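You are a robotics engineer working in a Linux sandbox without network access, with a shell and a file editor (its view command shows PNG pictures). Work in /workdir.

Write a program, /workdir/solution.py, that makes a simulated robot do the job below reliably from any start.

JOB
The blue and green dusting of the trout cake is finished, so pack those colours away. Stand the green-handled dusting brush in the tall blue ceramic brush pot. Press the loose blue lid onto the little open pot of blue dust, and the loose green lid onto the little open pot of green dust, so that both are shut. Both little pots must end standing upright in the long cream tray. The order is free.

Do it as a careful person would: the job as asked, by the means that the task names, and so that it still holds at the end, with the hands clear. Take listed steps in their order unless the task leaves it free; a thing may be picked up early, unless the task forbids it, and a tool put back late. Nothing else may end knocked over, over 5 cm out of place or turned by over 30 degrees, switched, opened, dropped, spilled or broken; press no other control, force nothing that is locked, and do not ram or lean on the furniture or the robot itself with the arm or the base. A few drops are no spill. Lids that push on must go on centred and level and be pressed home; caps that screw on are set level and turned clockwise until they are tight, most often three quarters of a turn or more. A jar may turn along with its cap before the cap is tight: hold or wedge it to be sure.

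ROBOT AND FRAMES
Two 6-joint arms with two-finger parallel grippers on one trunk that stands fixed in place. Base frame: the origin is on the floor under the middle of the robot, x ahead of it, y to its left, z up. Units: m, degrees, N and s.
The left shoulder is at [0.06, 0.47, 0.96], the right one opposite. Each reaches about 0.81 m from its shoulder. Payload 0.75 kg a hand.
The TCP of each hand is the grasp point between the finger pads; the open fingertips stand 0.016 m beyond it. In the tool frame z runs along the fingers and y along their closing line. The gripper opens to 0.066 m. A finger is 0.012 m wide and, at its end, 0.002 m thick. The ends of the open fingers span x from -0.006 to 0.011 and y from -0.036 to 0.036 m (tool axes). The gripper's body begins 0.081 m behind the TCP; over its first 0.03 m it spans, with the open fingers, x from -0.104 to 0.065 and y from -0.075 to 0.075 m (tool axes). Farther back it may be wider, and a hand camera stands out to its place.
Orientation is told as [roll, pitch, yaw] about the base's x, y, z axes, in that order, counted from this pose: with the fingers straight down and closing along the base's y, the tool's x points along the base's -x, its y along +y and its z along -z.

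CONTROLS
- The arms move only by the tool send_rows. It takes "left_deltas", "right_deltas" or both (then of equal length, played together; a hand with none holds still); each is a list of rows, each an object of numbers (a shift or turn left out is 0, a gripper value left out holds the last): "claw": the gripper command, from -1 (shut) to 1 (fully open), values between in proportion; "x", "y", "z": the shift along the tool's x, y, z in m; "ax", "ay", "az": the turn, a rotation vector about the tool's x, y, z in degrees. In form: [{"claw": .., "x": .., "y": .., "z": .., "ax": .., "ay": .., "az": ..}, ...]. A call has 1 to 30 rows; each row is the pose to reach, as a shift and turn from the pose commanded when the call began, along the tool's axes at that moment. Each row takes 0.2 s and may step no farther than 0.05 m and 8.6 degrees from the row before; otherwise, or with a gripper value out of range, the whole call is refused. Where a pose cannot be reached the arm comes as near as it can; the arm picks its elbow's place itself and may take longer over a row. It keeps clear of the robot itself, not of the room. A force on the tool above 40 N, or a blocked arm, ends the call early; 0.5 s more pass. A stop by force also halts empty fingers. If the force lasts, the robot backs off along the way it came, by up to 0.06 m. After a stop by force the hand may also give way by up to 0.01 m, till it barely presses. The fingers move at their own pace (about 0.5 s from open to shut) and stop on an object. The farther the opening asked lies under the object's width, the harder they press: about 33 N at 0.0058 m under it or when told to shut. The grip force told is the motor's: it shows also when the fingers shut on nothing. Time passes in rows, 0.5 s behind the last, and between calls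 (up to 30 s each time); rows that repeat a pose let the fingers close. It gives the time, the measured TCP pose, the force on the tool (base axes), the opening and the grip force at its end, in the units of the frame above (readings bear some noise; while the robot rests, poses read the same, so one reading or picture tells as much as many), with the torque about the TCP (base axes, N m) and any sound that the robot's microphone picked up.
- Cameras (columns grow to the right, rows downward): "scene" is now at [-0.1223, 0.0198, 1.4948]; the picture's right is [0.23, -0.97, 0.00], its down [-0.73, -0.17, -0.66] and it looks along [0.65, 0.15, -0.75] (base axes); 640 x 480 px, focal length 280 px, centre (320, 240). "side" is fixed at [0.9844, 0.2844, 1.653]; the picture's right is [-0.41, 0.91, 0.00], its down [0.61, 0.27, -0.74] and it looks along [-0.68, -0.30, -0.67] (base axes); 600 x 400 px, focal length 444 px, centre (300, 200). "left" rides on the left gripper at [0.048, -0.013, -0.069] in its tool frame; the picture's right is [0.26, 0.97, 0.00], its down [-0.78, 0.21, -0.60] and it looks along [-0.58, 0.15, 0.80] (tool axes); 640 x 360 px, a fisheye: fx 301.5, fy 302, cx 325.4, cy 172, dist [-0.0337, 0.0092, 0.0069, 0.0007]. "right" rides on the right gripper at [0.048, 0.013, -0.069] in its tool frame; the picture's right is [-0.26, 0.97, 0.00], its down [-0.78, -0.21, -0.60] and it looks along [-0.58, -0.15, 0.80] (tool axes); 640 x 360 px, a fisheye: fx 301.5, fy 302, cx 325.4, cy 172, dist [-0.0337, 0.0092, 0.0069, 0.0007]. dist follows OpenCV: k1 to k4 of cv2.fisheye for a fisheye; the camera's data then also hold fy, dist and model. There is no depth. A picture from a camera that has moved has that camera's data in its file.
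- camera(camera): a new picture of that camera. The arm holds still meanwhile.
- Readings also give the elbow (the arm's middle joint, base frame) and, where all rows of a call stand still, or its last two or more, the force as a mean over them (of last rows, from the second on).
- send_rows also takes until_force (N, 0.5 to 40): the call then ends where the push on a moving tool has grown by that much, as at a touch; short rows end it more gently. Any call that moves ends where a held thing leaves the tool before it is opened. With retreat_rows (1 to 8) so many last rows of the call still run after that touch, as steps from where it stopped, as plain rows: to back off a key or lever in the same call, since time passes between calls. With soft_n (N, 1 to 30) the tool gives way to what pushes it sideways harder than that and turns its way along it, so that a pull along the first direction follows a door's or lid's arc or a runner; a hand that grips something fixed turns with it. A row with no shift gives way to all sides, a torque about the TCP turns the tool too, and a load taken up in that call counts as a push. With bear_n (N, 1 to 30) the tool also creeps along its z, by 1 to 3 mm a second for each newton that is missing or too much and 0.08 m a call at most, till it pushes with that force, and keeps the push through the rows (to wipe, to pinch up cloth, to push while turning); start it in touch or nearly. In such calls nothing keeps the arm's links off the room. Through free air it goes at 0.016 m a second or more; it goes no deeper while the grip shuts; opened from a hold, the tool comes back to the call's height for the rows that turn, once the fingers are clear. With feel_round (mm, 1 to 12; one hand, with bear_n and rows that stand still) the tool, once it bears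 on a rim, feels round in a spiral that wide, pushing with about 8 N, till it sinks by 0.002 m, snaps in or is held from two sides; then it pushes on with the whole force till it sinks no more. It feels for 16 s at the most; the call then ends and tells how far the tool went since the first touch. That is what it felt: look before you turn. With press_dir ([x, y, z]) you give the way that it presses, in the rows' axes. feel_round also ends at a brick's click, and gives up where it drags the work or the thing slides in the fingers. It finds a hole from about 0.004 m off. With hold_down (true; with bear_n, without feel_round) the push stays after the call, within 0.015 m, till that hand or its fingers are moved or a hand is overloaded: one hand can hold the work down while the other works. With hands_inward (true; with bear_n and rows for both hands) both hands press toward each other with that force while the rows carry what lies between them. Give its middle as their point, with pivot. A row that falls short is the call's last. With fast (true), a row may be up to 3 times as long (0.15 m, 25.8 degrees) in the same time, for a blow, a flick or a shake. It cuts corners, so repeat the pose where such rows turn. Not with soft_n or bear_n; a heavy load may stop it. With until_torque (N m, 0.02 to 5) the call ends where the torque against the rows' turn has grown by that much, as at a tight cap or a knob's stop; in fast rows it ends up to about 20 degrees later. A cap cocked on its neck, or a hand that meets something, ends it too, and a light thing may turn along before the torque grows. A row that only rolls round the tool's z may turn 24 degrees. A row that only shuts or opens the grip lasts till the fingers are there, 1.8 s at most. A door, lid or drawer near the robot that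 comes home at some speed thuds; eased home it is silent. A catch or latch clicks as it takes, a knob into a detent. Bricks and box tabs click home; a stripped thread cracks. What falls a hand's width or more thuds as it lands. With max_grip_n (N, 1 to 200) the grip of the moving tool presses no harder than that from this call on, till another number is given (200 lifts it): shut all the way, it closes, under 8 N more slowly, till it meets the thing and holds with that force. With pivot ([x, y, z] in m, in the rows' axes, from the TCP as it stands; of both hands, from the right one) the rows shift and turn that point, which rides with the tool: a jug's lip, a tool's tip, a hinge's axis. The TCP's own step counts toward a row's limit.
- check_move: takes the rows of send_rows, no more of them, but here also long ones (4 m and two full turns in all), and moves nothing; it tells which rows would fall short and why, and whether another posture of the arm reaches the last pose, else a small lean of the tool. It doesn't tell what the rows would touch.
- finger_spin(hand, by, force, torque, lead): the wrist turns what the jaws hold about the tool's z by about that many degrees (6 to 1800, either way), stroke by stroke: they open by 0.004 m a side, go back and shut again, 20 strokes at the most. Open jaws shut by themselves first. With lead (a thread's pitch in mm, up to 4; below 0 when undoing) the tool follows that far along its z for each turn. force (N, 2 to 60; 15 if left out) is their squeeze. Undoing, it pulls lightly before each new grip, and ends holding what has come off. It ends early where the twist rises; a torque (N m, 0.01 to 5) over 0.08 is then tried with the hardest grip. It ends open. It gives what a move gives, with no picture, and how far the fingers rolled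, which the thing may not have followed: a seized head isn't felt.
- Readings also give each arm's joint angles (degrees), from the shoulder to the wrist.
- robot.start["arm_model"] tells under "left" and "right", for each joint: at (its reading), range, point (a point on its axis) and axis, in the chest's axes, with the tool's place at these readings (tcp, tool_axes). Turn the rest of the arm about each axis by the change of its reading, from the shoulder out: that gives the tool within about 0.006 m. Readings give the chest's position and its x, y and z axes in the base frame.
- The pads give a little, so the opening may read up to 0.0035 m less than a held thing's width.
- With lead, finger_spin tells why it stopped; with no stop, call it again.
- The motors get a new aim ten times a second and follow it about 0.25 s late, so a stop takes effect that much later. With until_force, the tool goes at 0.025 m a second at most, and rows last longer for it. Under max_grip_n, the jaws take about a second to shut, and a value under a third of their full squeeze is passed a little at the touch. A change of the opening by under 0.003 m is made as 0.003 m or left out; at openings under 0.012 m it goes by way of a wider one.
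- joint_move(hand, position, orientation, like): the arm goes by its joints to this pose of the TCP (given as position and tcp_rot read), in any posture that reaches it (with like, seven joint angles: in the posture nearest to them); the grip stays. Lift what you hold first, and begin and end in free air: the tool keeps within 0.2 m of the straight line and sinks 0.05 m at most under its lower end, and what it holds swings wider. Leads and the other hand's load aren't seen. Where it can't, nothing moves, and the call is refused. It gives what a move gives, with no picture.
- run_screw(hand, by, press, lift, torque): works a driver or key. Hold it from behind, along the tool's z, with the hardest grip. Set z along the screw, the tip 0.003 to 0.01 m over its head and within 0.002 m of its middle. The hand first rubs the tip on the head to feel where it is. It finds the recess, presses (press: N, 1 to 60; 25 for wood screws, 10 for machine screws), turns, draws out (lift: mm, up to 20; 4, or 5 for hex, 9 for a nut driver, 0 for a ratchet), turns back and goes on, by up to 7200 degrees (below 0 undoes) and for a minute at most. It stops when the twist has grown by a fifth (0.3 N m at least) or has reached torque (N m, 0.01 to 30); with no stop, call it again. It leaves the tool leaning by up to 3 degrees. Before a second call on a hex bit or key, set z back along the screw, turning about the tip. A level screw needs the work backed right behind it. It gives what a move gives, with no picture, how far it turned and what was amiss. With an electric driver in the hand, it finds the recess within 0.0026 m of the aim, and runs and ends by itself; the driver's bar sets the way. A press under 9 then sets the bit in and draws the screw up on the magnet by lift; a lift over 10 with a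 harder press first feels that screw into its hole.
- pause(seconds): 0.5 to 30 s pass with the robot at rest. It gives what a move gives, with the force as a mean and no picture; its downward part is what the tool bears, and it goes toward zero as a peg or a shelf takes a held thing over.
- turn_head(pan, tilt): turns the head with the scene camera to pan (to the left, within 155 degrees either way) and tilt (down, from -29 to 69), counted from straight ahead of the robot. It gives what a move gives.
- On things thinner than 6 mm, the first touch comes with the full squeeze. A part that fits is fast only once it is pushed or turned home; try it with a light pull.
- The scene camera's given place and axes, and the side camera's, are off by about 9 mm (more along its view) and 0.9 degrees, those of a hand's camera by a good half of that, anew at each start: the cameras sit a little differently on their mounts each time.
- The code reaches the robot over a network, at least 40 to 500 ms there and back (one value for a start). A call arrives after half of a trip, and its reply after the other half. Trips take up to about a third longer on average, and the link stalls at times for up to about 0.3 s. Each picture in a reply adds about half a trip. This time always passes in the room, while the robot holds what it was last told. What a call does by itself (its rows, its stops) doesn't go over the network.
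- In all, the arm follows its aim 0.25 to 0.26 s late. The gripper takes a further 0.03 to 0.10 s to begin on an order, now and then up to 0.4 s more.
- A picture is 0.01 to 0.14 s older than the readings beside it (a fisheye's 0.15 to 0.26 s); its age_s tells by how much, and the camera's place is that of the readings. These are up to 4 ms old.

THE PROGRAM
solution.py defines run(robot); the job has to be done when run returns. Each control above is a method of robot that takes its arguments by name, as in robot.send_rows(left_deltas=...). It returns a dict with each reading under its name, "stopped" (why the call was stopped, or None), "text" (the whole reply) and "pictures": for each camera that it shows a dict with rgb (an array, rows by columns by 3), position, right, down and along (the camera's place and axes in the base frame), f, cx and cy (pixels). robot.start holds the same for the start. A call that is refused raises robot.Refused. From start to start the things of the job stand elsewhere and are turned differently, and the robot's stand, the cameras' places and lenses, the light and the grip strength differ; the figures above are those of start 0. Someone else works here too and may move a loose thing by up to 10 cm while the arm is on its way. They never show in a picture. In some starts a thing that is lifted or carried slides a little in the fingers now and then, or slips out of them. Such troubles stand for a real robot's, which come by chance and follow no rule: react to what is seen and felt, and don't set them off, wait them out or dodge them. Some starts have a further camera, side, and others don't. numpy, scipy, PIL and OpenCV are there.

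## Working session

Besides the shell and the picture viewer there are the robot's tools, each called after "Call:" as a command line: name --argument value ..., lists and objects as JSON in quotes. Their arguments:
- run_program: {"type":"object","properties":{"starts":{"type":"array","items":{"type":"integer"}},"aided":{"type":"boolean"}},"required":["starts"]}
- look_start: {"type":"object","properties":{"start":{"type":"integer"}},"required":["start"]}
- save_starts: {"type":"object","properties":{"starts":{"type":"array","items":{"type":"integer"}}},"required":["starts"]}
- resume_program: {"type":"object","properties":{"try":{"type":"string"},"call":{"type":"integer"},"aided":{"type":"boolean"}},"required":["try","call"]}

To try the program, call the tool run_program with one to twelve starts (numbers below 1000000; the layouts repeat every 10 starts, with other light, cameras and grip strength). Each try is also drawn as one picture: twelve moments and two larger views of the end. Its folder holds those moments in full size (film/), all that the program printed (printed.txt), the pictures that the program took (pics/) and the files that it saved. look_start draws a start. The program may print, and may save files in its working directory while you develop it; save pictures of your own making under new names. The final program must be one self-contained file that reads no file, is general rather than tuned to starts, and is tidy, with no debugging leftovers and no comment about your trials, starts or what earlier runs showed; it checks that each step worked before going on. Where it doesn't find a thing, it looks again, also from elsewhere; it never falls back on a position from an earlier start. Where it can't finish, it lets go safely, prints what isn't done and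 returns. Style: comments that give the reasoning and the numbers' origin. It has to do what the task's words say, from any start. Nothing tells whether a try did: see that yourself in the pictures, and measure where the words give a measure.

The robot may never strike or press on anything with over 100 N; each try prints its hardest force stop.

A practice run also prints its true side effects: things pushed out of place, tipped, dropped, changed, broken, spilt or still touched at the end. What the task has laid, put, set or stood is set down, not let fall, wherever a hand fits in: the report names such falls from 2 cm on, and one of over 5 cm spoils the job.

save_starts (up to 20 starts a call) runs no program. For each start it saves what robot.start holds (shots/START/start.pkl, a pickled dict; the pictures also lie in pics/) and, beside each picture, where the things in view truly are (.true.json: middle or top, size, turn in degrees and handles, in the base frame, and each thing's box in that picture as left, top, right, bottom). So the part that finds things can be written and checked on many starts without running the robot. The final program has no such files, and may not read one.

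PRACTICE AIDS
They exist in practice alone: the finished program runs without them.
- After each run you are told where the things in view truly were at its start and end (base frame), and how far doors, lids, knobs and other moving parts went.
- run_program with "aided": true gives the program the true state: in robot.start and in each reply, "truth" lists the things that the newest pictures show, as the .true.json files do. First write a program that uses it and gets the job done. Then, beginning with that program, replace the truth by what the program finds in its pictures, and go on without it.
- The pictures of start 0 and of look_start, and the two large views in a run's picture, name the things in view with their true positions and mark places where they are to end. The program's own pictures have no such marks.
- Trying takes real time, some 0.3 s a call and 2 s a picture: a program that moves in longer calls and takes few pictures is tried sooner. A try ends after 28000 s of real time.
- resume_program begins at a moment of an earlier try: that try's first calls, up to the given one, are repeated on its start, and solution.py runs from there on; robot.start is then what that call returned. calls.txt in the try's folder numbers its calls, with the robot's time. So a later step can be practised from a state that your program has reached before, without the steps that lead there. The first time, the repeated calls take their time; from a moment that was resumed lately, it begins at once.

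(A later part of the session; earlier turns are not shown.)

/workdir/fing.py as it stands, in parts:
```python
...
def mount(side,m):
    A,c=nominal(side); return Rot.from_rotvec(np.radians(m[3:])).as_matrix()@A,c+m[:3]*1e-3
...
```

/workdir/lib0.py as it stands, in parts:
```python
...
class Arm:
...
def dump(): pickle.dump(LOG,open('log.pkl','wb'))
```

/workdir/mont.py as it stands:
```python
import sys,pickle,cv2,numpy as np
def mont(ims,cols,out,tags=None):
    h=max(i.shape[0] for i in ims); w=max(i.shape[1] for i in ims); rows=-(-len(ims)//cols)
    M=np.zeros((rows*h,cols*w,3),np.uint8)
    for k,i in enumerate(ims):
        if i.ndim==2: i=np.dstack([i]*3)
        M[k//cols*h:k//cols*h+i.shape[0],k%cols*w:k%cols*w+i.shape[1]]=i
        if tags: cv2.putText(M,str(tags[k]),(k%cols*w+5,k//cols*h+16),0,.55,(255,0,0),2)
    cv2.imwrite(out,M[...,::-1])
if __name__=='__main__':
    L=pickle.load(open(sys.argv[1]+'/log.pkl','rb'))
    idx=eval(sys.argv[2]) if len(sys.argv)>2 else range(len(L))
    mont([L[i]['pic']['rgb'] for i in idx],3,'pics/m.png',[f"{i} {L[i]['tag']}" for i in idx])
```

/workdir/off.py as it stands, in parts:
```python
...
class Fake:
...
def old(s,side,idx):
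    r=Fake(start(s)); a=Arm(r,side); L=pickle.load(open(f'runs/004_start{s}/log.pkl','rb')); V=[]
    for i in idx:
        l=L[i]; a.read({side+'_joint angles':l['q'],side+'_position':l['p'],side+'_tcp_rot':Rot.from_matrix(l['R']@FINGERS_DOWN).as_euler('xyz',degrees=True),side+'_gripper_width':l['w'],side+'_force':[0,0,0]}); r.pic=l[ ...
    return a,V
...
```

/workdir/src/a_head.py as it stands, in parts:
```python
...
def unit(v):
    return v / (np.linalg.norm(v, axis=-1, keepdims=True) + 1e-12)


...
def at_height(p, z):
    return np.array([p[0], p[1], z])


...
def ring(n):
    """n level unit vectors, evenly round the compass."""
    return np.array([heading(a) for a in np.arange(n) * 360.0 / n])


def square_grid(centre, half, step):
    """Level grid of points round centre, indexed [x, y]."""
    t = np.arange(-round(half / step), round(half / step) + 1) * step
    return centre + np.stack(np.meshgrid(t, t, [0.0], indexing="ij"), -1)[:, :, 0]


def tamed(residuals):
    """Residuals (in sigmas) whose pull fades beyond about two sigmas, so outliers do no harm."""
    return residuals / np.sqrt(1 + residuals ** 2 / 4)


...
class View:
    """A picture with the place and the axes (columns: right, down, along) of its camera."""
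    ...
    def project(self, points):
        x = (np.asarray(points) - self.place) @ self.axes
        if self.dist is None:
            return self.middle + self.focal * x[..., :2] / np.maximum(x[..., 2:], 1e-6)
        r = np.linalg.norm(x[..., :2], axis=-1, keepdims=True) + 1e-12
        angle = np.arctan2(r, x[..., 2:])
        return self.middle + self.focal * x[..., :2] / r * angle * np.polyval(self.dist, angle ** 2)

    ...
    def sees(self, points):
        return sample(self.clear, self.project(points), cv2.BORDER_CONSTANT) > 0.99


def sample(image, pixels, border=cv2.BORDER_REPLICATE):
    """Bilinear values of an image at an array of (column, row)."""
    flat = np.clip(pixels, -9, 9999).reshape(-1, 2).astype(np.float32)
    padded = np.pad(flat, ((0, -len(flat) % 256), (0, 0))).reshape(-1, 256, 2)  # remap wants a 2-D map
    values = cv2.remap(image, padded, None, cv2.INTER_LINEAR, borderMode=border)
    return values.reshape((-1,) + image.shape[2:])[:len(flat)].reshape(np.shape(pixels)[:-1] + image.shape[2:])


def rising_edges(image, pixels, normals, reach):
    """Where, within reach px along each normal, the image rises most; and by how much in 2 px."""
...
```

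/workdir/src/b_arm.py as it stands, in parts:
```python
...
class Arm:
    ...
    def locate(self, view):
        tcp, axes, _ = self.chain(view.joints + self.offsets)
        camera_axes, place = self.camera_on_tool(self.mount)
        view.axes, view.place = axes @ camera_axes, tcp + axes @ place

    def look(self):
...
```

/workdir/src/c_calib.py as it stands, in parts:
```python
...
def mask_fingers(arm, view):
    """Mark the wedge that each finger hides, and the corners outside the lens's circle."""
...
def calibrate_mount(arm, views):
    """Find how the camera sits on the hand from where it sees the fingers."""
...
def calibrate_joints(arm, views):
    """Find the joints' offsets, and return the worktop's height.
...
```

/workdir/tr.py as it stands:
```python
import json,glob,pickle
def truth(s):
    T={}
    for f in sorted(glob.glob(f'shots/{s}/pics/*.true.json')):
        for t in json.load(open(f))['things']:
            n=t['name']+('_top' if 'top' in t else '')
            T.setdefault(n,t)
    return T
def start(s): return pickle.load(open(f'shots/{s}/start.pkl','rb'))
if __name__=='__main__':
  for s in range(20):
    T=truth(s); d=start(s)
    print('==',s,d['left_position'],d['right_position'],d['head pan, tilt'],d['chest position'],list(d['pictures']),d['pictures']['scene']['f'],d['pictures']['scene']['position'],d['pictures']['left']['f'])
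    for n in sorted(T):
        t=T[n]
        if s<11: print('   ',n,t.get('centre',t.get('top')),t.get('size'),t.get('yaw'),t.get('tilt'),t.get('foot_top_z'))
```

View /workdir/pics/m.png

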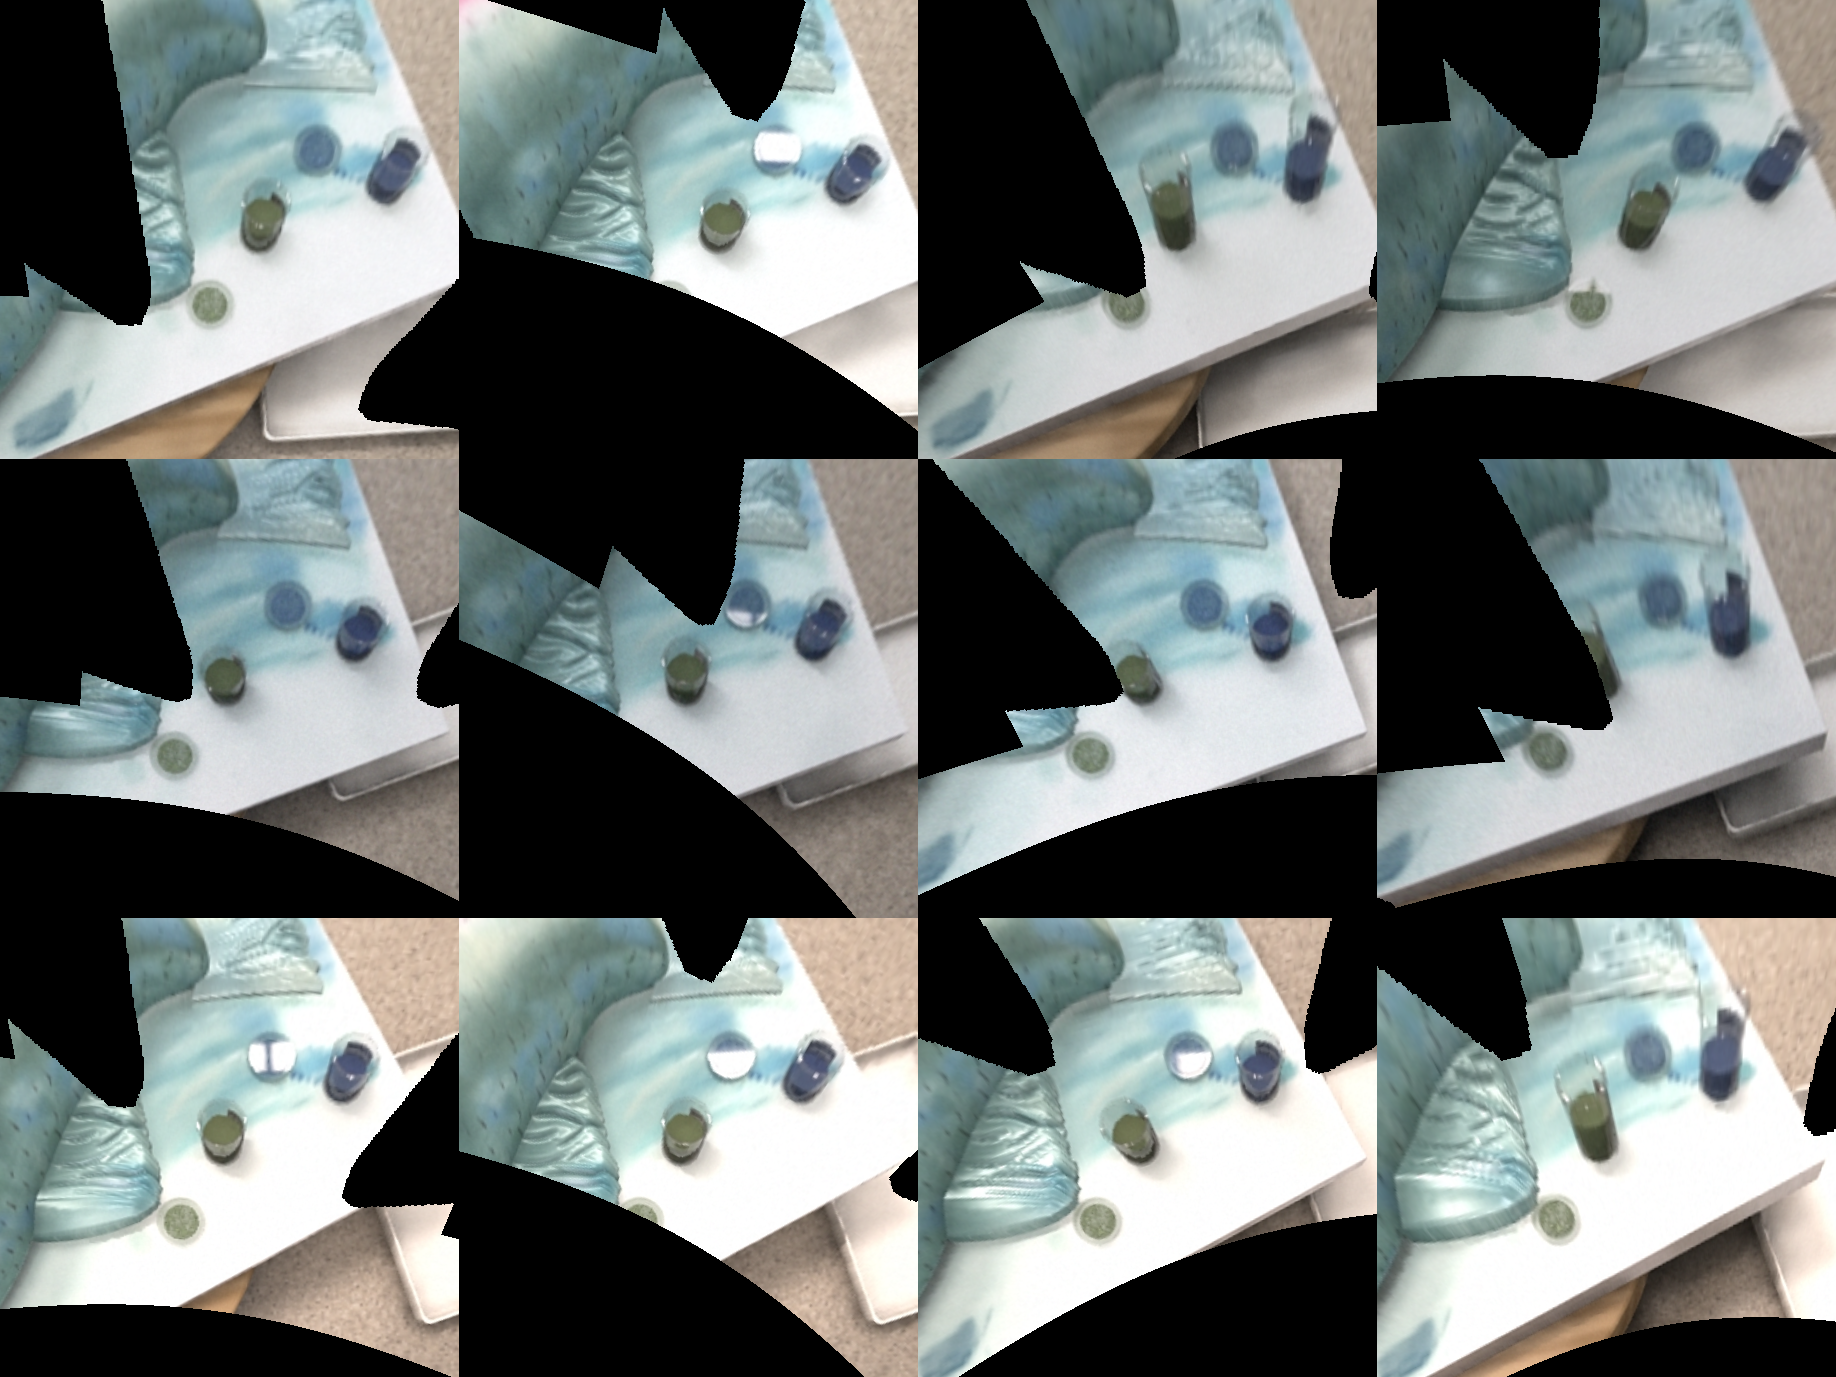

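```bash
cd /workdir; cat > src/d_small.py <<'E'
# ---------------------------------------------------------------------------- lids and little pots

BOARD_HEIGHT = 0.048                     # the cake board's top, on its turntable, over the worktop
LID_RADIUS, LID_HEIGHT = 0.017, 0.0052
DISC_RADIUS, DISC_HEIGHT = 0.0122, 0.0045  # the coloured disc in the clear lid
POT_RADIUS, POT_HEIGHT = 0.0145, 0.0285
DUST_HEIGHT = 0.011
BLUENESS = {"blue": 1, "green": -1}      # the green is an olive, so it lacks blue; board and cake do not


def tint(log, colour):
    return BLUENESS[colour] * (log[..., 2] - log[..., 1])


def best_half(scores):
    """Mean of the better half of the views' scores: glare or a finger spoils some views."""
    return np.sort(scores, axis=0)[len(scores) // 2:].mean(0)


def lid_scores(view, colour, centres):
    """How well (0 to 1) a level disc at each centre is set off from its rim, in shade and in tint."""
    spokes = ring(16)
    inner, outer = (sample(view.log, view.project(centres[..., None, :] + spokes * (DISC_RADIUS + d)))
                    for d in (-0.0016, 0.0016))
    shade = np.clip((outer - inner).mean(-1) / 0.12, -1, 1).mean(-1)
    hue = np.clip(tint(inner - outer, colour) / 0.07, -1, 1).mean(-1)
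    return np.minimum(shade, hue).clip(0) * view.sees(centres)


def pot_scores(view, colour, feet):
    """How much (0 to 1) dark dust of this colour stands out over each foot point."""
    dust = np.r_[ring(6) * 0.008, [[0, 0, 0]], ring(4) * 0.007 - UP * 0.007] + UP * DUST_HEIGHT
    inside = sample(view.log, view.project(feet[..., None, :] + dust))
    around = np.median(sample(view.log, view.project(feet[..., None, :] + ring(8) * 0.026 + UP * 0.008)), -2)
    dark = np.clip((around.mean(-1)[..., None] - inside.mean(-1) - 0.3) / 0.6, 0, 1).mean(-1)
    hue = np.clip(tint(inside, colour) / 0.3, -1, 1).mean(-1)
    return np.sqrt(dark * hue.clip(0)) * view.sees(feet + UP * DUST_HEIGHT)


def search(scores, views, colour, centre, half, step):
    """The best place in a level square, and its score."""
    grid = square_grid(centre, half, step).reshape(-1, 3)
    total = best_half([scores(view, colour, grid) for view in views])
    return grid[total.argmax()], total.max()


def fit_disc(views, colour, centre, normal=UP, loose=0.01, height=0.01):
    """Fit the lid's disc to its edge. Returns centre, normal and the share of the edge that was seen.

    loose is the leeway of the normal (radians), height that of the centre's height (m).
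    """
    frame = Rot.align_vectors([normal], [UP])[0].as_matrix()
    spokes = ring(48)
    # The disc stands out most in the channel that its colour lacks.
    images = [np.exp(view.log[..., 1 if colour == "blue" else 2]) for view in views]

    def tilt(x):
        return frame @ Rot.from_rotvec([x[3], x[4], 0]).as_matrix()

    def circle(x, radius=DISC_RADIUS):
        return centre + x[:3] / 1000 + radius * spokes @ tilt(x).T

    def off_edge(x, found):
        return np.concatenate([((view.project(circle(x)) - edges) * normals).sum(1)[good]
                               for view, (edges, normals, good) in zip(views, found)])

    def misses(x, found, sigma):
        return np.r_[tamed(off_edge(x, found) / sigma), x / [10, 10, height * 1000, loose, loose]]

    x = np.zeros(5)
    for reach in (4, 2.5, 1.5):
        found = []
        for view, image in zip(views, images):
            pixels = view.project(circle(x))
            normals = unit(view.project(circle(x, DISC_RADIUS * 1.05)) - pixels)
            edges, rise = rising_edges(image, pixels, normals, reach)
            found.append((edges, normals, (rise > 6) & view.sees(circle(x))))
        x = least_squares(misses, x, args=(found, reach / 4), x_scale=[1, 1, 1, 0.05, 0.05], max_nfev=20).x
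    return centre + x[:3] / 1000, tilt(x)[:, 2], (abs(off_edge(x, found)) < 0.7).sum() / len(spokes) / len(views)


E
cat > dev.py <<'E'


# ---- dev only
import pickle as _pk
_LOG=[]; TAG=['']
_look=Arm.look
def _look2(s):
    o=s.robot.camera(camera=s.side); pic=o['pictures'][s.side]
    class P:
        def camera(_,camera): return o
    r=s.robot; s.robot=P(); v=_look(s); s.robot=r
    import sys; f=sys._getframe(1)
    _LOG.append(dict(tag=TAG[0] or f.f_back.f_code.co_name+'.'+f.f_code.co_name,side=s.side,pic=pic,joints=s.joints,opening=s.opening,offsets=s.offsets.copy(),mount=s.mount.copy(),truth=o.get('truth'),time=s.reply['time'])); v.n=len(_LOG)-1; v.truth=things(o) if o.get('truth') else None
    return v
Arm.look=_look2
def things(o):
    T={}
    for t in o['truth'] if isinstance(o['truth'],list) else o['truth']['things']: T[t['name']+('_top' if 'top' in t else '')]=t
    return T
def extra(o): return [l for l in o['text'].split('\n') if not l.startswith(('time:','left','right','chest','head'))]
def mm(x): return (np.asarray(x)*1e3).round(1).tolist()
def say(a,t,ref=0): print(t,'t',a.reply['time'],mm(a.tip-ref),'D',np.degrees(a.aim-a.joints).round(1).tolist(),'F',a.force.round(0).tolist(),'w',a.opening,a.reply[a.side+'_finger_force'],*extra(a.reply))
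_run=run
def run(robot):
    try: _run(robot)
    finally: _pk.dump((_LOG,{k:v for k,v in robot.start.items() if k!='pictures'}),open('log.pkl','wb'))
E
cat >> off.py <<'E'
def load(d):
    L,st=pickle.load(open(d+'/log.pkl','rb')); r=Fake(st); arms={s:Arm(r,s) for s in('left','right')}; V=[]
    for n,l in enumerate(L):
        if l['side'] in arms:
            a=arms[l['side']]; last=[k for k in L if k['side']==l['side']][-1]; a.offsets=last['offsets']; a.mount=last['mount']; a.joints=l['joints']; a.opening=l['opening']; r.pic=l['pic']; v=a.look(); v.arm=a; v.tip=a.tip; v.tool=a.axes
        else: v=View(l['pic'])
        v.tag=l['tag']; v.n=n; v.side=l['side']; v.time=l.get('time'); v.truth=l.get('truth'); V.append(v)
    return V
def lastrun(s=None): return sorted(glob.glob('/workdir/runs/*_start'+('*' if s is None else str(s))))[-1]
E
python3 - <<'E'
from off import *
for s,side in((0,'left'),(2,'right'),(4,'left')):
    a,V=old(s,side,[0,1,2]+list(range(4,28))); calibrate_mount(a,V[:5])
    for v in V: v.clear[:]=1; mask_fingers(a,v)
    V=V[:1]+V[3:]; top=calibrate_joints(a,V[:9]); T=truth(s)
    for v in V: a.locate(v)
    c=at_height(T['green dust pot']['centre'],top+.048)
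    for col in BLUENESS:
        t=time.time(); p,sc=search(lid_scores,V[:6],col,c+UP*DISC_HEIGHT,.15,.0015); print(col,p,sc,time.time()-t,[(lambda r:((r[0]-p)*1e3).round(1).tolist()+[round(r[2],2)])(fit_disc(V[i:i+8],col,p)) for i in(0,8,16)])
        t=time.time(); p,sc=search(pot_scores,V[:6],col,c,.15,.002); print(col,p,sc,time.time()-t,T[col+' dust pot']['centre'])
E
```

```text
blue [0.633  0.218  0.9506] 0.754273 0.8545420169830322 [[6.6, -2.1, -1.4, np.float64(0.41)], [-13.6, 0.8, 18.7, np.float64(0.49)], [7.9, -1.4, -1.5, np.float64(0.44)]]
blue [0.61   0.17   0.9461] 0.791146 0.3242664337158203 [0.619, 0.192, 0.962]
green [0.5265 0.2915 0.9506] 0.99076796 0.8534214496612549 [[1.1, 0.1, -2.4, np.float64(0.72)], [1.4, 0.0, -2.3, np.float64(0.97)], [1.2, 0.1, -2.4, np.float64(0.98)]]
green [0.578  0.258  0.9461] 0.7927656 0.30736851692199707 [0.582, 0.278, 0.962]
blue [ 0.59   -0.4985  0.9521] 0.89381236 0.8461859226226807 [[5.9, -1.0, -0.1, np.float64(0.43)], [-0.6, 0.1, 1.6, np.float64(0.63)], [-2.5, 0.4, 4.0, np.float64(0.51)]]
blue [ 0.576  -0.548   0.9476] 0.8925047 0.3414027690887451 [0.566, -0.547, 0.962]
green [ 0.488  -0.4205  0.9521] 0.9669468 0.8118507862091064 [[-0.1, 0.3, -1.8, np.float64(0.71)], [-0.3, 0.5, -1.7, np.float64(0.72)], [0.0, 0.5, -2.0, np.float64(0.89)]]
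green [ 0.542  -0.456   0.9476] 0.6694505 0.3318028450012207 [0.536, -0.458, 0.962]
blue [0.5745 0.2565 0.9613] 0.6683069 0.7696232795715332 [[-6.6, 0.9, 6.9, np.float64(0.48)], [-7.6, 0.5, 7.6, np.float64(0.42)], [-7.5, 1.0, 7.8, np.float64(0.46)]]
blue [0.574  0.256  0.9568] 0.774303 0.3276190757751465 [0.564, 0.252, 0.972]
green [0.468  0.369  0.9613] 0.99235743 0.8073396682739258 [[1.5, 0.7, -3.1, np.float64(0.86)], [1.5, 1.0, -3.0, np.float64(0.62)], [1.7, 0.9, -3.1, np.float64(0.93)]]
green [0.528  0.342  0.9568] 0.7681431 0.34123778343200684 [0.522, 0.336, 0.972]
```

```bash
cd /workdir && ls -la . src runs && cat src/a_head.py src/b_arm.py
```

```text
.:
total 244
drwxr-xr-x  7 agent agent  4096 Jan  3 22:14 .
drwxr-xr-x 22 root  root   4096 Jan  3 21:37 ..
-rw-r--r--  1 agent agent  5124 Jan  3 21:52 ba.py
-rw-r--r--  1 agent agent 42035 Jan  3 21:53 ba0.pkl
-rw-r--r--  1 agent agent 42035 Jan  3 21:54 ba2.pkl
-rw-r--r--  1 agent agent 42035 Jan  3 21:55 ba4.pkl
-rw-r--r--  1 agent agent  1440 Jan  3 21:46 cam.py
-rw-r--r--  1 agent agent  1297 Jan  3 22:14 dev.py
-rw-r--r--  1 agent agent  1422 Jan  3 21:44 e1.py
-rw-r--r--  1 agent agent  1412 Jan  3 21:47 e2.py
-rw-r--r--  1 agent agent  1382 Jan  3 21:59 e3.py
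-rw-r--r--  1 agent agent   942 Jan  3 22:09 e4.py
-rw-r--r--  1 agent agent  4672 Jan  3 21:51 fing.py
-rw-r--r--  1 agent agent   969 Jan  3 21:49 kin.py
-rw-r--r--  1 agent agent  2577 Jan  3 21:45 lib0.py
-rw-r--r--  1 agent agent   707 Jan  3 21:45 mont.py
-rw-r--r--  1 agent agent  1925 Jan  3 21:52 mounts.pkl
-rw-r--r--  1 agent agent  2125 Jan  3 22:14 off.py
drwxr-xr-x  2 agent agent  4096 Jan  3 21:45 pics
-rw-r--r--  1 agent agent   855 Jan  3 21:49 plot.py
drwxr-xr-x  9 agent agent  4096 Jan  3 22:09 runs
-rw-r--r--  1 agent agent  2582 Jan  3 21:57 sc.py
drwxr-xr-x 22 agent agent  4096 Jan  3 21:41 shots
-rw-r--r--  1 agent agent  4488 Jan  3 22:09 solution.py
drwxr-xr-x  2 agent agent  4096 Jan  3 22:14 src
drwxr-xr-x  3 agent agent  4096 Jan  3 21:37 start0
-rw-r--r--  1 agent agent   765 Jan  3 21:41 tr.py

runs:
total 36
drwxr-xr-x 9 agent agent 4096 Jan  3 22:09 .
drwxr-xr-x 7 agent agent 4096 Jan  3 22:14 ..
drwxr-xr-x 4 agent agent 4096 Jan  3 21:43 002_start0
drwxr-xr-x 4 agent agent 4096 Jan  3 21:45 003_start0
drwxr-xr-x 4 agent agent 4096 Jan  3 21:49 004_start0
drwxr-xr-x 4 agent agent 4096 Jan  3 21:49 004_start2
drwxr-xr-x 4 agent agent 4096 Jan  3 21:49 004_start4
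drwxr-xr-x 4 agent agent 4096 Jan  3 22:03 005_start7
drwxr-xr-x 4 agent agent 4096 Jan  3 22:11 006_start7

src:
total 44
drwxr-xr-x 2 agent agent  4096 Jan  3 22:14 .
drwxr-xr-x 7 agent agent  4096 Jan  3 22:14 ..
-rw-r--r-- 1 agent agent  5106 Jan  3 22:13 a_head.py
-rw-r--r-- 1 agent agent 12649 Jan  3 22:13 b_arm.py
-rw-r--r-- 1 agent agent  7385 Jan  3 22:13 c_calib.py
-rw-r--r-- 1 agent agent  3852 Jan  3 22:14 d_small.py
"""Pack away the blue and green cake dust: lids on, pots into the tray, brush into its pot."""
import cv2
import numpy as np
from scipy import ndimage
from scipy.optimize import least_squares
from scipy.spatial.transform import Rotation as Rot

UP = np.array([0.0, 0.0, 1.0])
TOP_GUESS = 0.90          # a kitchen worktop's height; the hand's camera measures it properly


class Trouble(Exception):
    """A step did not work out; the caller looks again and decides what to do."""


def unit(v):
    return v / (np.linalg.norm(v, axis=-1, keepdims=True) + 1e-12)


def heading(degrees):
    return np.array([np.cos(np.radians(degrees)), np.sin(np.radians(degrees)), 0.0])


def bearing(v):
    return np.degrees(np.arctan2(v[1], v[0]))


def apart(a, b):
    """Distance as seen from above."""
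    return np.linalg.norm((np.asarray(a) - b)[..., :2], axis=-1)


def at_height(p, z):
    return np.array([p[0], p[1], z])


def turn(axis, degrees):
    return Rot.from_rotvec(unit(np.asarray(axis, float)) * np.radians(degrees)).as_matrix()


def ring(n):
    """n level unit vectors, evenly round the compass."""
    return np.array([heading(a) for a in np.arange(n) * 360.0 / n])


def square_grid(centre, half, step):
    """Level grid of points round centre, indexed [x, y]."""
    t = np.arange(-round(half / step), round(half / step) + 1) * step
    return centre + np.stack(np.meshgrid(t, t, [0.0], indexing="ij"), -1)[:, :, 0]


def tamed(residuals):
    """Residuals (in sigmas) whose pull fades beyond about two sigmas, so outliers do no harm."""
    return residuals / np.sqrt(1 + residuals ** 2 / 4)


FINGERS_DOWN = np.diag([-1.0, 1.0, -1.0])


def hand_axes(yaw, lean):
    """Tool axes with a level closing line and the fingers leaning forward, towards yaw."""
    return turn(UP, yaw) @ turn([0, 1, 0], -lean) @ FINGERS_DOWN


# ---------------------------------------------------------------------------- pictures

class View:
    """A picture with the place and the axes (columns: right, down, along) of its camera."""

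    def __init__(self, picture):
        self.rgb = np.asarray(picture["rgb"])
        self.focal = np.array([picture["f"], picture.get("fy", picture["f"])])
        self.middle = np.array([picture["cx"], picture["cy"]])
        self.dist = np.r_[picture["dist"][::-1], 1.0] if picture.get("model") == "fisheye" else None
        self.place = np.array(picture["position"], float)
        self.axes = Rot.from_matrix(np.transpose([picture[k] for k in ("right", "down", "along")])).as_matrix()
        self.clear = np.ones(self.rgb.shape[:2], np.float32)  # 0 where the hand hides the room
        self.joints = self.opening = None
        # Logarithms make contrasts and colour differences independent of the exposure.
        self.log = np.log(cv2.GaussianBlur(self.rgb.astype(np.float32), (0, 0), 0.7) + 8)

    def project(self, points):
        x = (np.asarray(points) - self.place) @ self.axes
        if self.dist is None:
            return self.middle + self.focal * x[..., :2] / np.maximum(x[..., 2:], 1e-6)
        r = np.linalg.norm(x[..., :2], axis=-1, keepdims=True) + 1e-12
        angle = np.arctan2(r, x[..., 2:])
        return self.middle + self.focal * x[..., :2] / r * angle * np.polyval(self.dist, angle ** 2)

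    def own_rays(self, pixels):
        """Unit rays through pixels, in the camera's axes."""
        x = (np.asarray(pixels, float) - self.middle) / self.focal
        r = np.linalg.norm(x, axis=-1, keepdims=True) + 1e-12
        angle = np.arctan(r)
        if self.dist is not None:
            for _ in range(8):
                angle = r / np.polyval(self.dist, angle ** 2)
        return np.concatenate([x / r * np.sin(angle), np.cos(angle)], -1)

    def rays(self, pixels):
        return self.own_rays(pixels) @ self.axes.T

    def on_level(self, pixels, z):
        d = self.rays(pixels)
        return self.place + d * (z - self.place[2]) / np.minimum(d[..., 2:], -1e-3)

    def sees(self, points):
        return sample(self.clear, self.project(points), cv2.BORDER_CONSTANT) > 0.99


def sample(image, pixels, border=cv2.BORDER_REPLICATE):
    """Bilinear values of an image at an array of (column, row)."""
    flat = np.clip(pixels, -9, 9999).reshape(-1, 2).astype(np.float32)
    padded = np.pad(flat, ((0, -len(flat) % 256), (0, 0))).reshape(-1, 256, 2)  # remap wants a 2-D map
    values = cv2.remap(image, padded, None, cv2.INTER_LINEAR, borderMode=border)
    return values.reshape((-1,) + image.shape[2:])[:len(flat)].reshape(np.shape(pixels)[:-1] + image.shape[2:])


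def rising_edges(image, pixels, normals, reach):
    """Where, within reach px along each normal, the image rises most; and by how much in 2 px."""
    t = np.arange(-reach - 1, reach + 1.01, 0.25)
    profile = sample(image, pixels[:, None] + normals[:, None] * t[:, None])
    rise, t = profile[:, 8:] - profile[:, :-8], t[4:-4]
    most = rise.max(1, keepdims=True)
    weight = np.clip(rise - most / 2, 0, None) * (abs(t - t[rise.argmax(1), None]) < 2)
    return pixels + normals * (weight @ t / (weight.sum(1) + 1e-9))[:, None], most[:, 0]


# ---------------------------------------------------------------------------- the arm

MOVING = [0, 1, 3, 4, 5, 6]             # the third of the seven joints that are read is locked
SHOULDER, ELBOW = 1, 2
OPEN = 0.066
TIP = np.array([0.0026, 0.0, 0.0163])   # middle of the fingers' end edge, from the TCP
WRIST_TO_TIP = 0.216
# A nearly straight arm turns joint friction into a force reading close to the 40 N stop.
LEAST_ELBOW = np.radians(40)


class Arm:
    """Drives the fingertips to true poses, in spite of joint offsets, sag and friction."""

    def __init__(self, robot, side):
        self.robot, self.side = robot, side
        model = robot.start["arm_model"][side]
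        chest = np.array(robot.start["chest position"])
        self.home = np.radians(model["at"])[MOVING]
        self.limits = np.radians(model["range"])[MOVING] + np.radians([3, -3])
        self.limits[ELBOW, 0] = LEAST_ELBOW
        self.pivots = np.array(model["point"])[MOVING] + chest
        self.hinges = unit(np.array(model["axis"])[MOVING])
        self.home_tcp = np.array(model["tcp"]) + chest
        self.home_axes = Rot.from_matrix(np.transpose(model["tool_axes"])).as_matrix()
        self.shoulder = self.pivots[SHOULDER]
        self.offsets = np.zeros(6)      # true joint angles minus the read ones
        self.mount = np.zeros(6)        # the camera's shift (mm) and turn (degrees) on its mount
        self.learnt = np.zeros((2, 6))  # corrections to lead(), for falling and rising angles
        self.ways = np.ones(6, int)     # 1 where a joint's angle last rose, 0 where it fell
        self.read(robot.start)
        self.aim = self.joints.copy()
        self.aim_known = False

    # Kinematics

    def chain(self, joints):
        """TCP, tool axes and the TCP's Jacobian at these joint angles."""
        axes, shift, pivots, hinges = np.eye(3), np.zeros(3), [], []
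        turns = Rot.from_rotvec(self.hinges * (joints - self.home)[:, None]).as_matrix()
        for pivot, hinge, rotation in zip(self.pivots, self.hinges, turns):
            pivots.append(axes @ pivot + shift)
            hinges.append(axes @ hinge)
            shift = shift + axes @ (pivot - rotation @ pivot)
            axes = axes @ rotation
        tcp = axes @ self.home_tcp + shift
        return tcp, axes @ self.home_axes, np.c_[np.cross(hinges, tcp - np.array(pivots)), hinges].T

    def true_pose(self, joints):
        """The same for the fingertips, where they truly are at these readings."""
        tcp, axes, jacobian = self.chain(joints + self.offsets)
        jacobian[:3] += np.cross(jacobian[3:].T, axes @ TIP).T
        return tcp + axes @ TIP, axes, jacobian

    def solve(self, tip, axes, near=None):
        """Readings that put the fingertips at this pose, or None if it is out of reach."""
        if np.linalg.norm(tip - axes[:, 2] * WRIST_TO_TIP - self.shoulder) > 0.6:  # both links: 0.606 m
            return None
        if near is None:
            # Elbow up and wrist bent down, facing the goal.
            swing = np.radians(self.towards(tip) - self.towards(self.home_tcp)) * self.hinges[0, 2]
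            near = np.r_[self.home[0] + swing, np.radians([15, 80, 0, 70, 0])]
        joints = near.copy()
        for _ in range(40):
            at, at_axes, jacobian = self.true_pose(joints)
            miss = np.r_[tip - at, Rot.from_matrix(axes @ at_axes.T).as_rotvec()]
            if abs(miss).max() < 1e-5:
                inside = np.all((joints > self.limits[:, 0]) & (joints < self.limits[:, 1]))
                return joints if inside and joints[4] > np.radians(12) else None  # straight wrist: singular
            step = np.linalg.solve(jacobian.T @ jacobian + 1e-6 * np.eye(6), jacobian.T @ miss)
            joints += step * min(1.0, 0.5 / abs(step).max())
        return None

    def towards(self, point):
        return bearing(point - self.shoulder)

    # Readings

    def read(self, reply):
        """Blend the joint angles (told to 0.1 degrees) with the pose (told to 0.1 mm)."""
        told = {key[len(self.side) + 1:]: value for key, value in reply.items() if key.startswith(self.side + "_")}
        joints = np.radians(told["joint angles"])[MOVING]
        tcp, axes, jacobian = self.chain(joints)
        read_axes = Rot.from_euler("xyz", told["tcp_rot"], degrees=True).as_matrix() @ FINGERS_DOWN
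        miss = np.r_[told["position"] - tcp, Rot.from_matrix(read_axes @ axes.T).as_rotvec()]
        weight = np.repeat([np.radians(0.1) / 0.0003, 1.0], 3)
        self.joints = joints + np.linalg.lstsq(np.r_[jacobian * weight[:, None], np.eye(6)],
                                               np.r_[miss * weight, np.zeros(6)], rcond=None)[0]
        self.opening = told["gripper_width"]
        self.force = np.array(told.get("mean force", told["force"]))
        self.reply = reply

    @property
    def tip(self):
        return self.true_pose(self.joints)[0]

    @property
    def axes(self):
        return self.true_pose(self.joints)[1]

    # Moving

    def lead(self, joints, ways):
        """How far each motor's aim must lie from an angle for the joint to slide just up to it.

        The degrees are aim minus reading at rest, for either way of turning. The shoulder's
        grow with the lever (m) of the hand's weight, which acts 0.13 m behind the TCP.
        """
        tcp, axes, _ = self.chain(joints)
        lever = apart(tcp - 0.13 * axes[:, 2], self.shoulder)
        table = np.radians([[-0.12, -0.05 - 5.1 * lever, -0.93, -0.2, -0.35, -0.2],
                            [0.17, 0.25 - 0.9 * lever, 0.05, 0.2, 0.25, 0.2]])
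        return (table + self.learnt)[ways, np.arange(6)]

    def send(self, aims, **options):
        """Play motor aims as rows, split where a step would pass a row's 0.05 m or 8.6 degrees."""
        steps = []
        for aim in aims:
            last = steps[-1] if steps else self.aim
            (a, a_axes, _), (b, b_axes, _) = self.chain(last), self.chain(aim)
            angle = np.degrees(Rot.from_matrix(a_axes.T @ b_axes).magnitude())
            steps += list(np.linspace(last, aim, int(max(np.linalg.norm(b - a) / 0.04, angle / 7.5)) + 2)[1:])
        for first in range(0, len(steps), 30):
            tcp, axes, _ = self.chain(self.aim)
            rows = []
            for aim in steps[first:first + 30]:
                to, to_axes, _ = self.chain(aim)
                delta = np.r_[(to - tcp) @ axes, Rot.from_matrix(axes.T @ to_axes).as_rotvec(degrees=True)]
                rows.append(dict(zip(("x", "y", "z", "ax", "ay", "az"), delta.tolist())))
            self.read(self.robot.send_rows(**{self.side + "_deltas": rows}, **options))
            self.aim = aim
            if self.reply["stopped"]:
                self.lose_aim()
                raise Trouble(f"the {self.side} arm was stopped: {self.reply['stopped']}")

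    def lose_aim(self):
        """The robot has changed its aim by itself; guess it until it can be set again."""
        self.aim, self.aim_known = self.joints.copy(), False

    def set_aim(self):
        """Rows are relative to an aim that is never told; joint_move sets it outright (free air only)."""
        aim = self.joints + (self.lead(self.joints, 0) + self.lead(self.joints, 1)) / 2
        tcp, axes, _ = self.chain(aim)
        angles = Rot.from_matrix(axes @ FINGERS_DOWN).as_euler("xyz", degrees=True)
        try:
            self.read(self.robot.joint_move(hand=self.side, position=tcp.tolist(), orientation=angles.tolist(),
                                            like=np.insert(np.degrees(aim), 2, 0.0).tolist()))
        except self.robot.Refused:
            return
        self.aim, self.aim_known = aim, not self.reply["stopped"]

    def follow(self, path):
        """Run through joint angles, each motor leading in the way that its joint has to turn."""
        aims, anchor, aim, start = [], self.joints.copy(), self.aim, self.joints
        for joints in path:
            moves = abs(joints - anchor) > np.radians(0.03)
            self.ways = np.where(moves, joints > anchor, self.ways)
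            anchor = np.where(moves, joints, anchor)
            aim = np.where(moves, joints + self.lead(joints, self.ways), aim)
            aims.append(aim)
        self.send(aims)
        # Joints stick and slip by some tenths of a degree, so only part of each miss is learnt.
        turned = abs(anchor - start) > np.radians(0.1)
        miss = np.clip(anchor - self.joints, -0.015, 0.015)
        self.learnt[self.ways, np.arange(6)] += 0.35 * miss * turned * self.aim_known
        self.learnt = np.clip(self.learnt, -0.018, 0.018)

    def line(self, tip, axes, step, start=None):
        """Joint angles along the straight way to a pose, slowing towards its end; None if out of reach."""
        joints = self.joints if start is None else start
        at, at_axes, _ = self.true_pose(joints)
        swing = Rot.from_matrix(axes @ at_axes.T).as_rotvec()
        count = int(max(np.linalg.norm(tip - at) / step, np.linalg.norm(swing) / np.radians(6))) + 1
        path = []
        for share in np.r_[np.arange(1, count), count - 0.4, count - 0.1, count] / count:
            joints = self.solve(at + (tip - at) * share, Rot.from_rotvec(swing * share).as_matrix() @ at_axes, joints)
            if joints is None:
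                return None
            path.append(joints)
        return path

    def move(self, tip, axes, step=0.02):
        """Go to a pose: in a straight line, or by the joints where the line leaves the arm's reach."""
        path = self.line(tip, axes, step)
        if path is None:
            goal = self.solve(tip, axes)
            if goal is None:
                raise Trouble(f"{np.round(tip, 3)} is out of the {self.side} arm's reach")
            count = int(max(np.linalg.norm(tip - self.tip) / step, abs(goal - self.joints).max() / np.radians(6)))
            path = np.linspace(self.joints, goal, count + 3)[1:]
        self.follow(path)

    def settle(self, tip, axes, within, height_within=0.003, tries=8):
        """Correct the fingertips' place until it is within so many m, level and in height.

        Each correction uses only the joints that serve it best (the waist sideways, the elbow
        outward, the shoulder for height), so that friction keeps the others where they are.
        """
        self.move(tip, axes, 0.008)
        for _ in range(tries):
            at, _, jacobian = self.true_pose(self.joints)
            if apart(at, tip) < within and abs(at[2] - tip[2]) < height_within:
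                return True
            self.follow([self.joints + np.r_[np.linalg.solve(jacobian[:3, :3], tip - at), 0, 0, 0]])
        return False

    def dipped(self, joints, drop):
        """These joint angles with the shoulder turned so that the fingertips sink by drop."""
        return joints - np.eye(6)[SHOULDER] * drop / self.true_pose(joints)[2][2, SHOULDER]

    def dip(self, drop, step=0.002):
        """Sink (or rise) by the shoulder alone.

        The work lies at the shoulder's height, so this arc is plumb, and the other joints stay
        stuck. The joint is soft: an aim some mm under a surface makes a light touch.
        """
        self.ways[SHOULDER] = drop > 0
        lead = self.lead(self.joints, self.ways)
        only = np.arange(6) == SHOULDER
        self.send([np.where(only, self.dipped(self.joints, d) + lead, self.aim)
                   for d in np.linspace(0, drop, int(abs(drop) / step) + 2)])

    def grip(self, opening, force=200):
        row = {"claw": float(np.clip(2 * opening / OPEN - 1, -1, 1))}
        self.read(self.robot.send_rows(**{self.side + "_deltas": [row] * 3}, max_grip_n=force))

    # The hand's camera

    def camera_on_tool(self, mount):
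        """The camera's axes and place in the tool frame: as the data sheet has them, plus mount."""
        s = 1 if self.side == "left" else -1
        told = [[0.256 * s, 0.9667, 0.0], [-0.7757, 0.2054 * s, -0.5967], [-0.5769, 0.1527 * s, 0.8024]]
        axes = Rot.from_rotvec(mount[3:], degrees=True) * Rot.from_matrix(np.transpose(told))
        return axes.as_matrix(), np.array([0.0474, -0.01285 * s, -0.0688]) + mount[:3] / 1000

    def locate(self, view):
        tcp, axes, _ = self.chain(view.joints + self.offsets)
        camera_axes, place = self.camera_on_tool(self.mount)
        view.axes, view.place = axes @ camera_axes, tcp + axes @ place

    def look(self):
        view = View(self.robot.camera(camera=self.side)["pictures"][self.side])
        view.joints, view.opening = self.joints, self.opening
        mask_fingers(self, view)
        self.locate(view)
        return view
```

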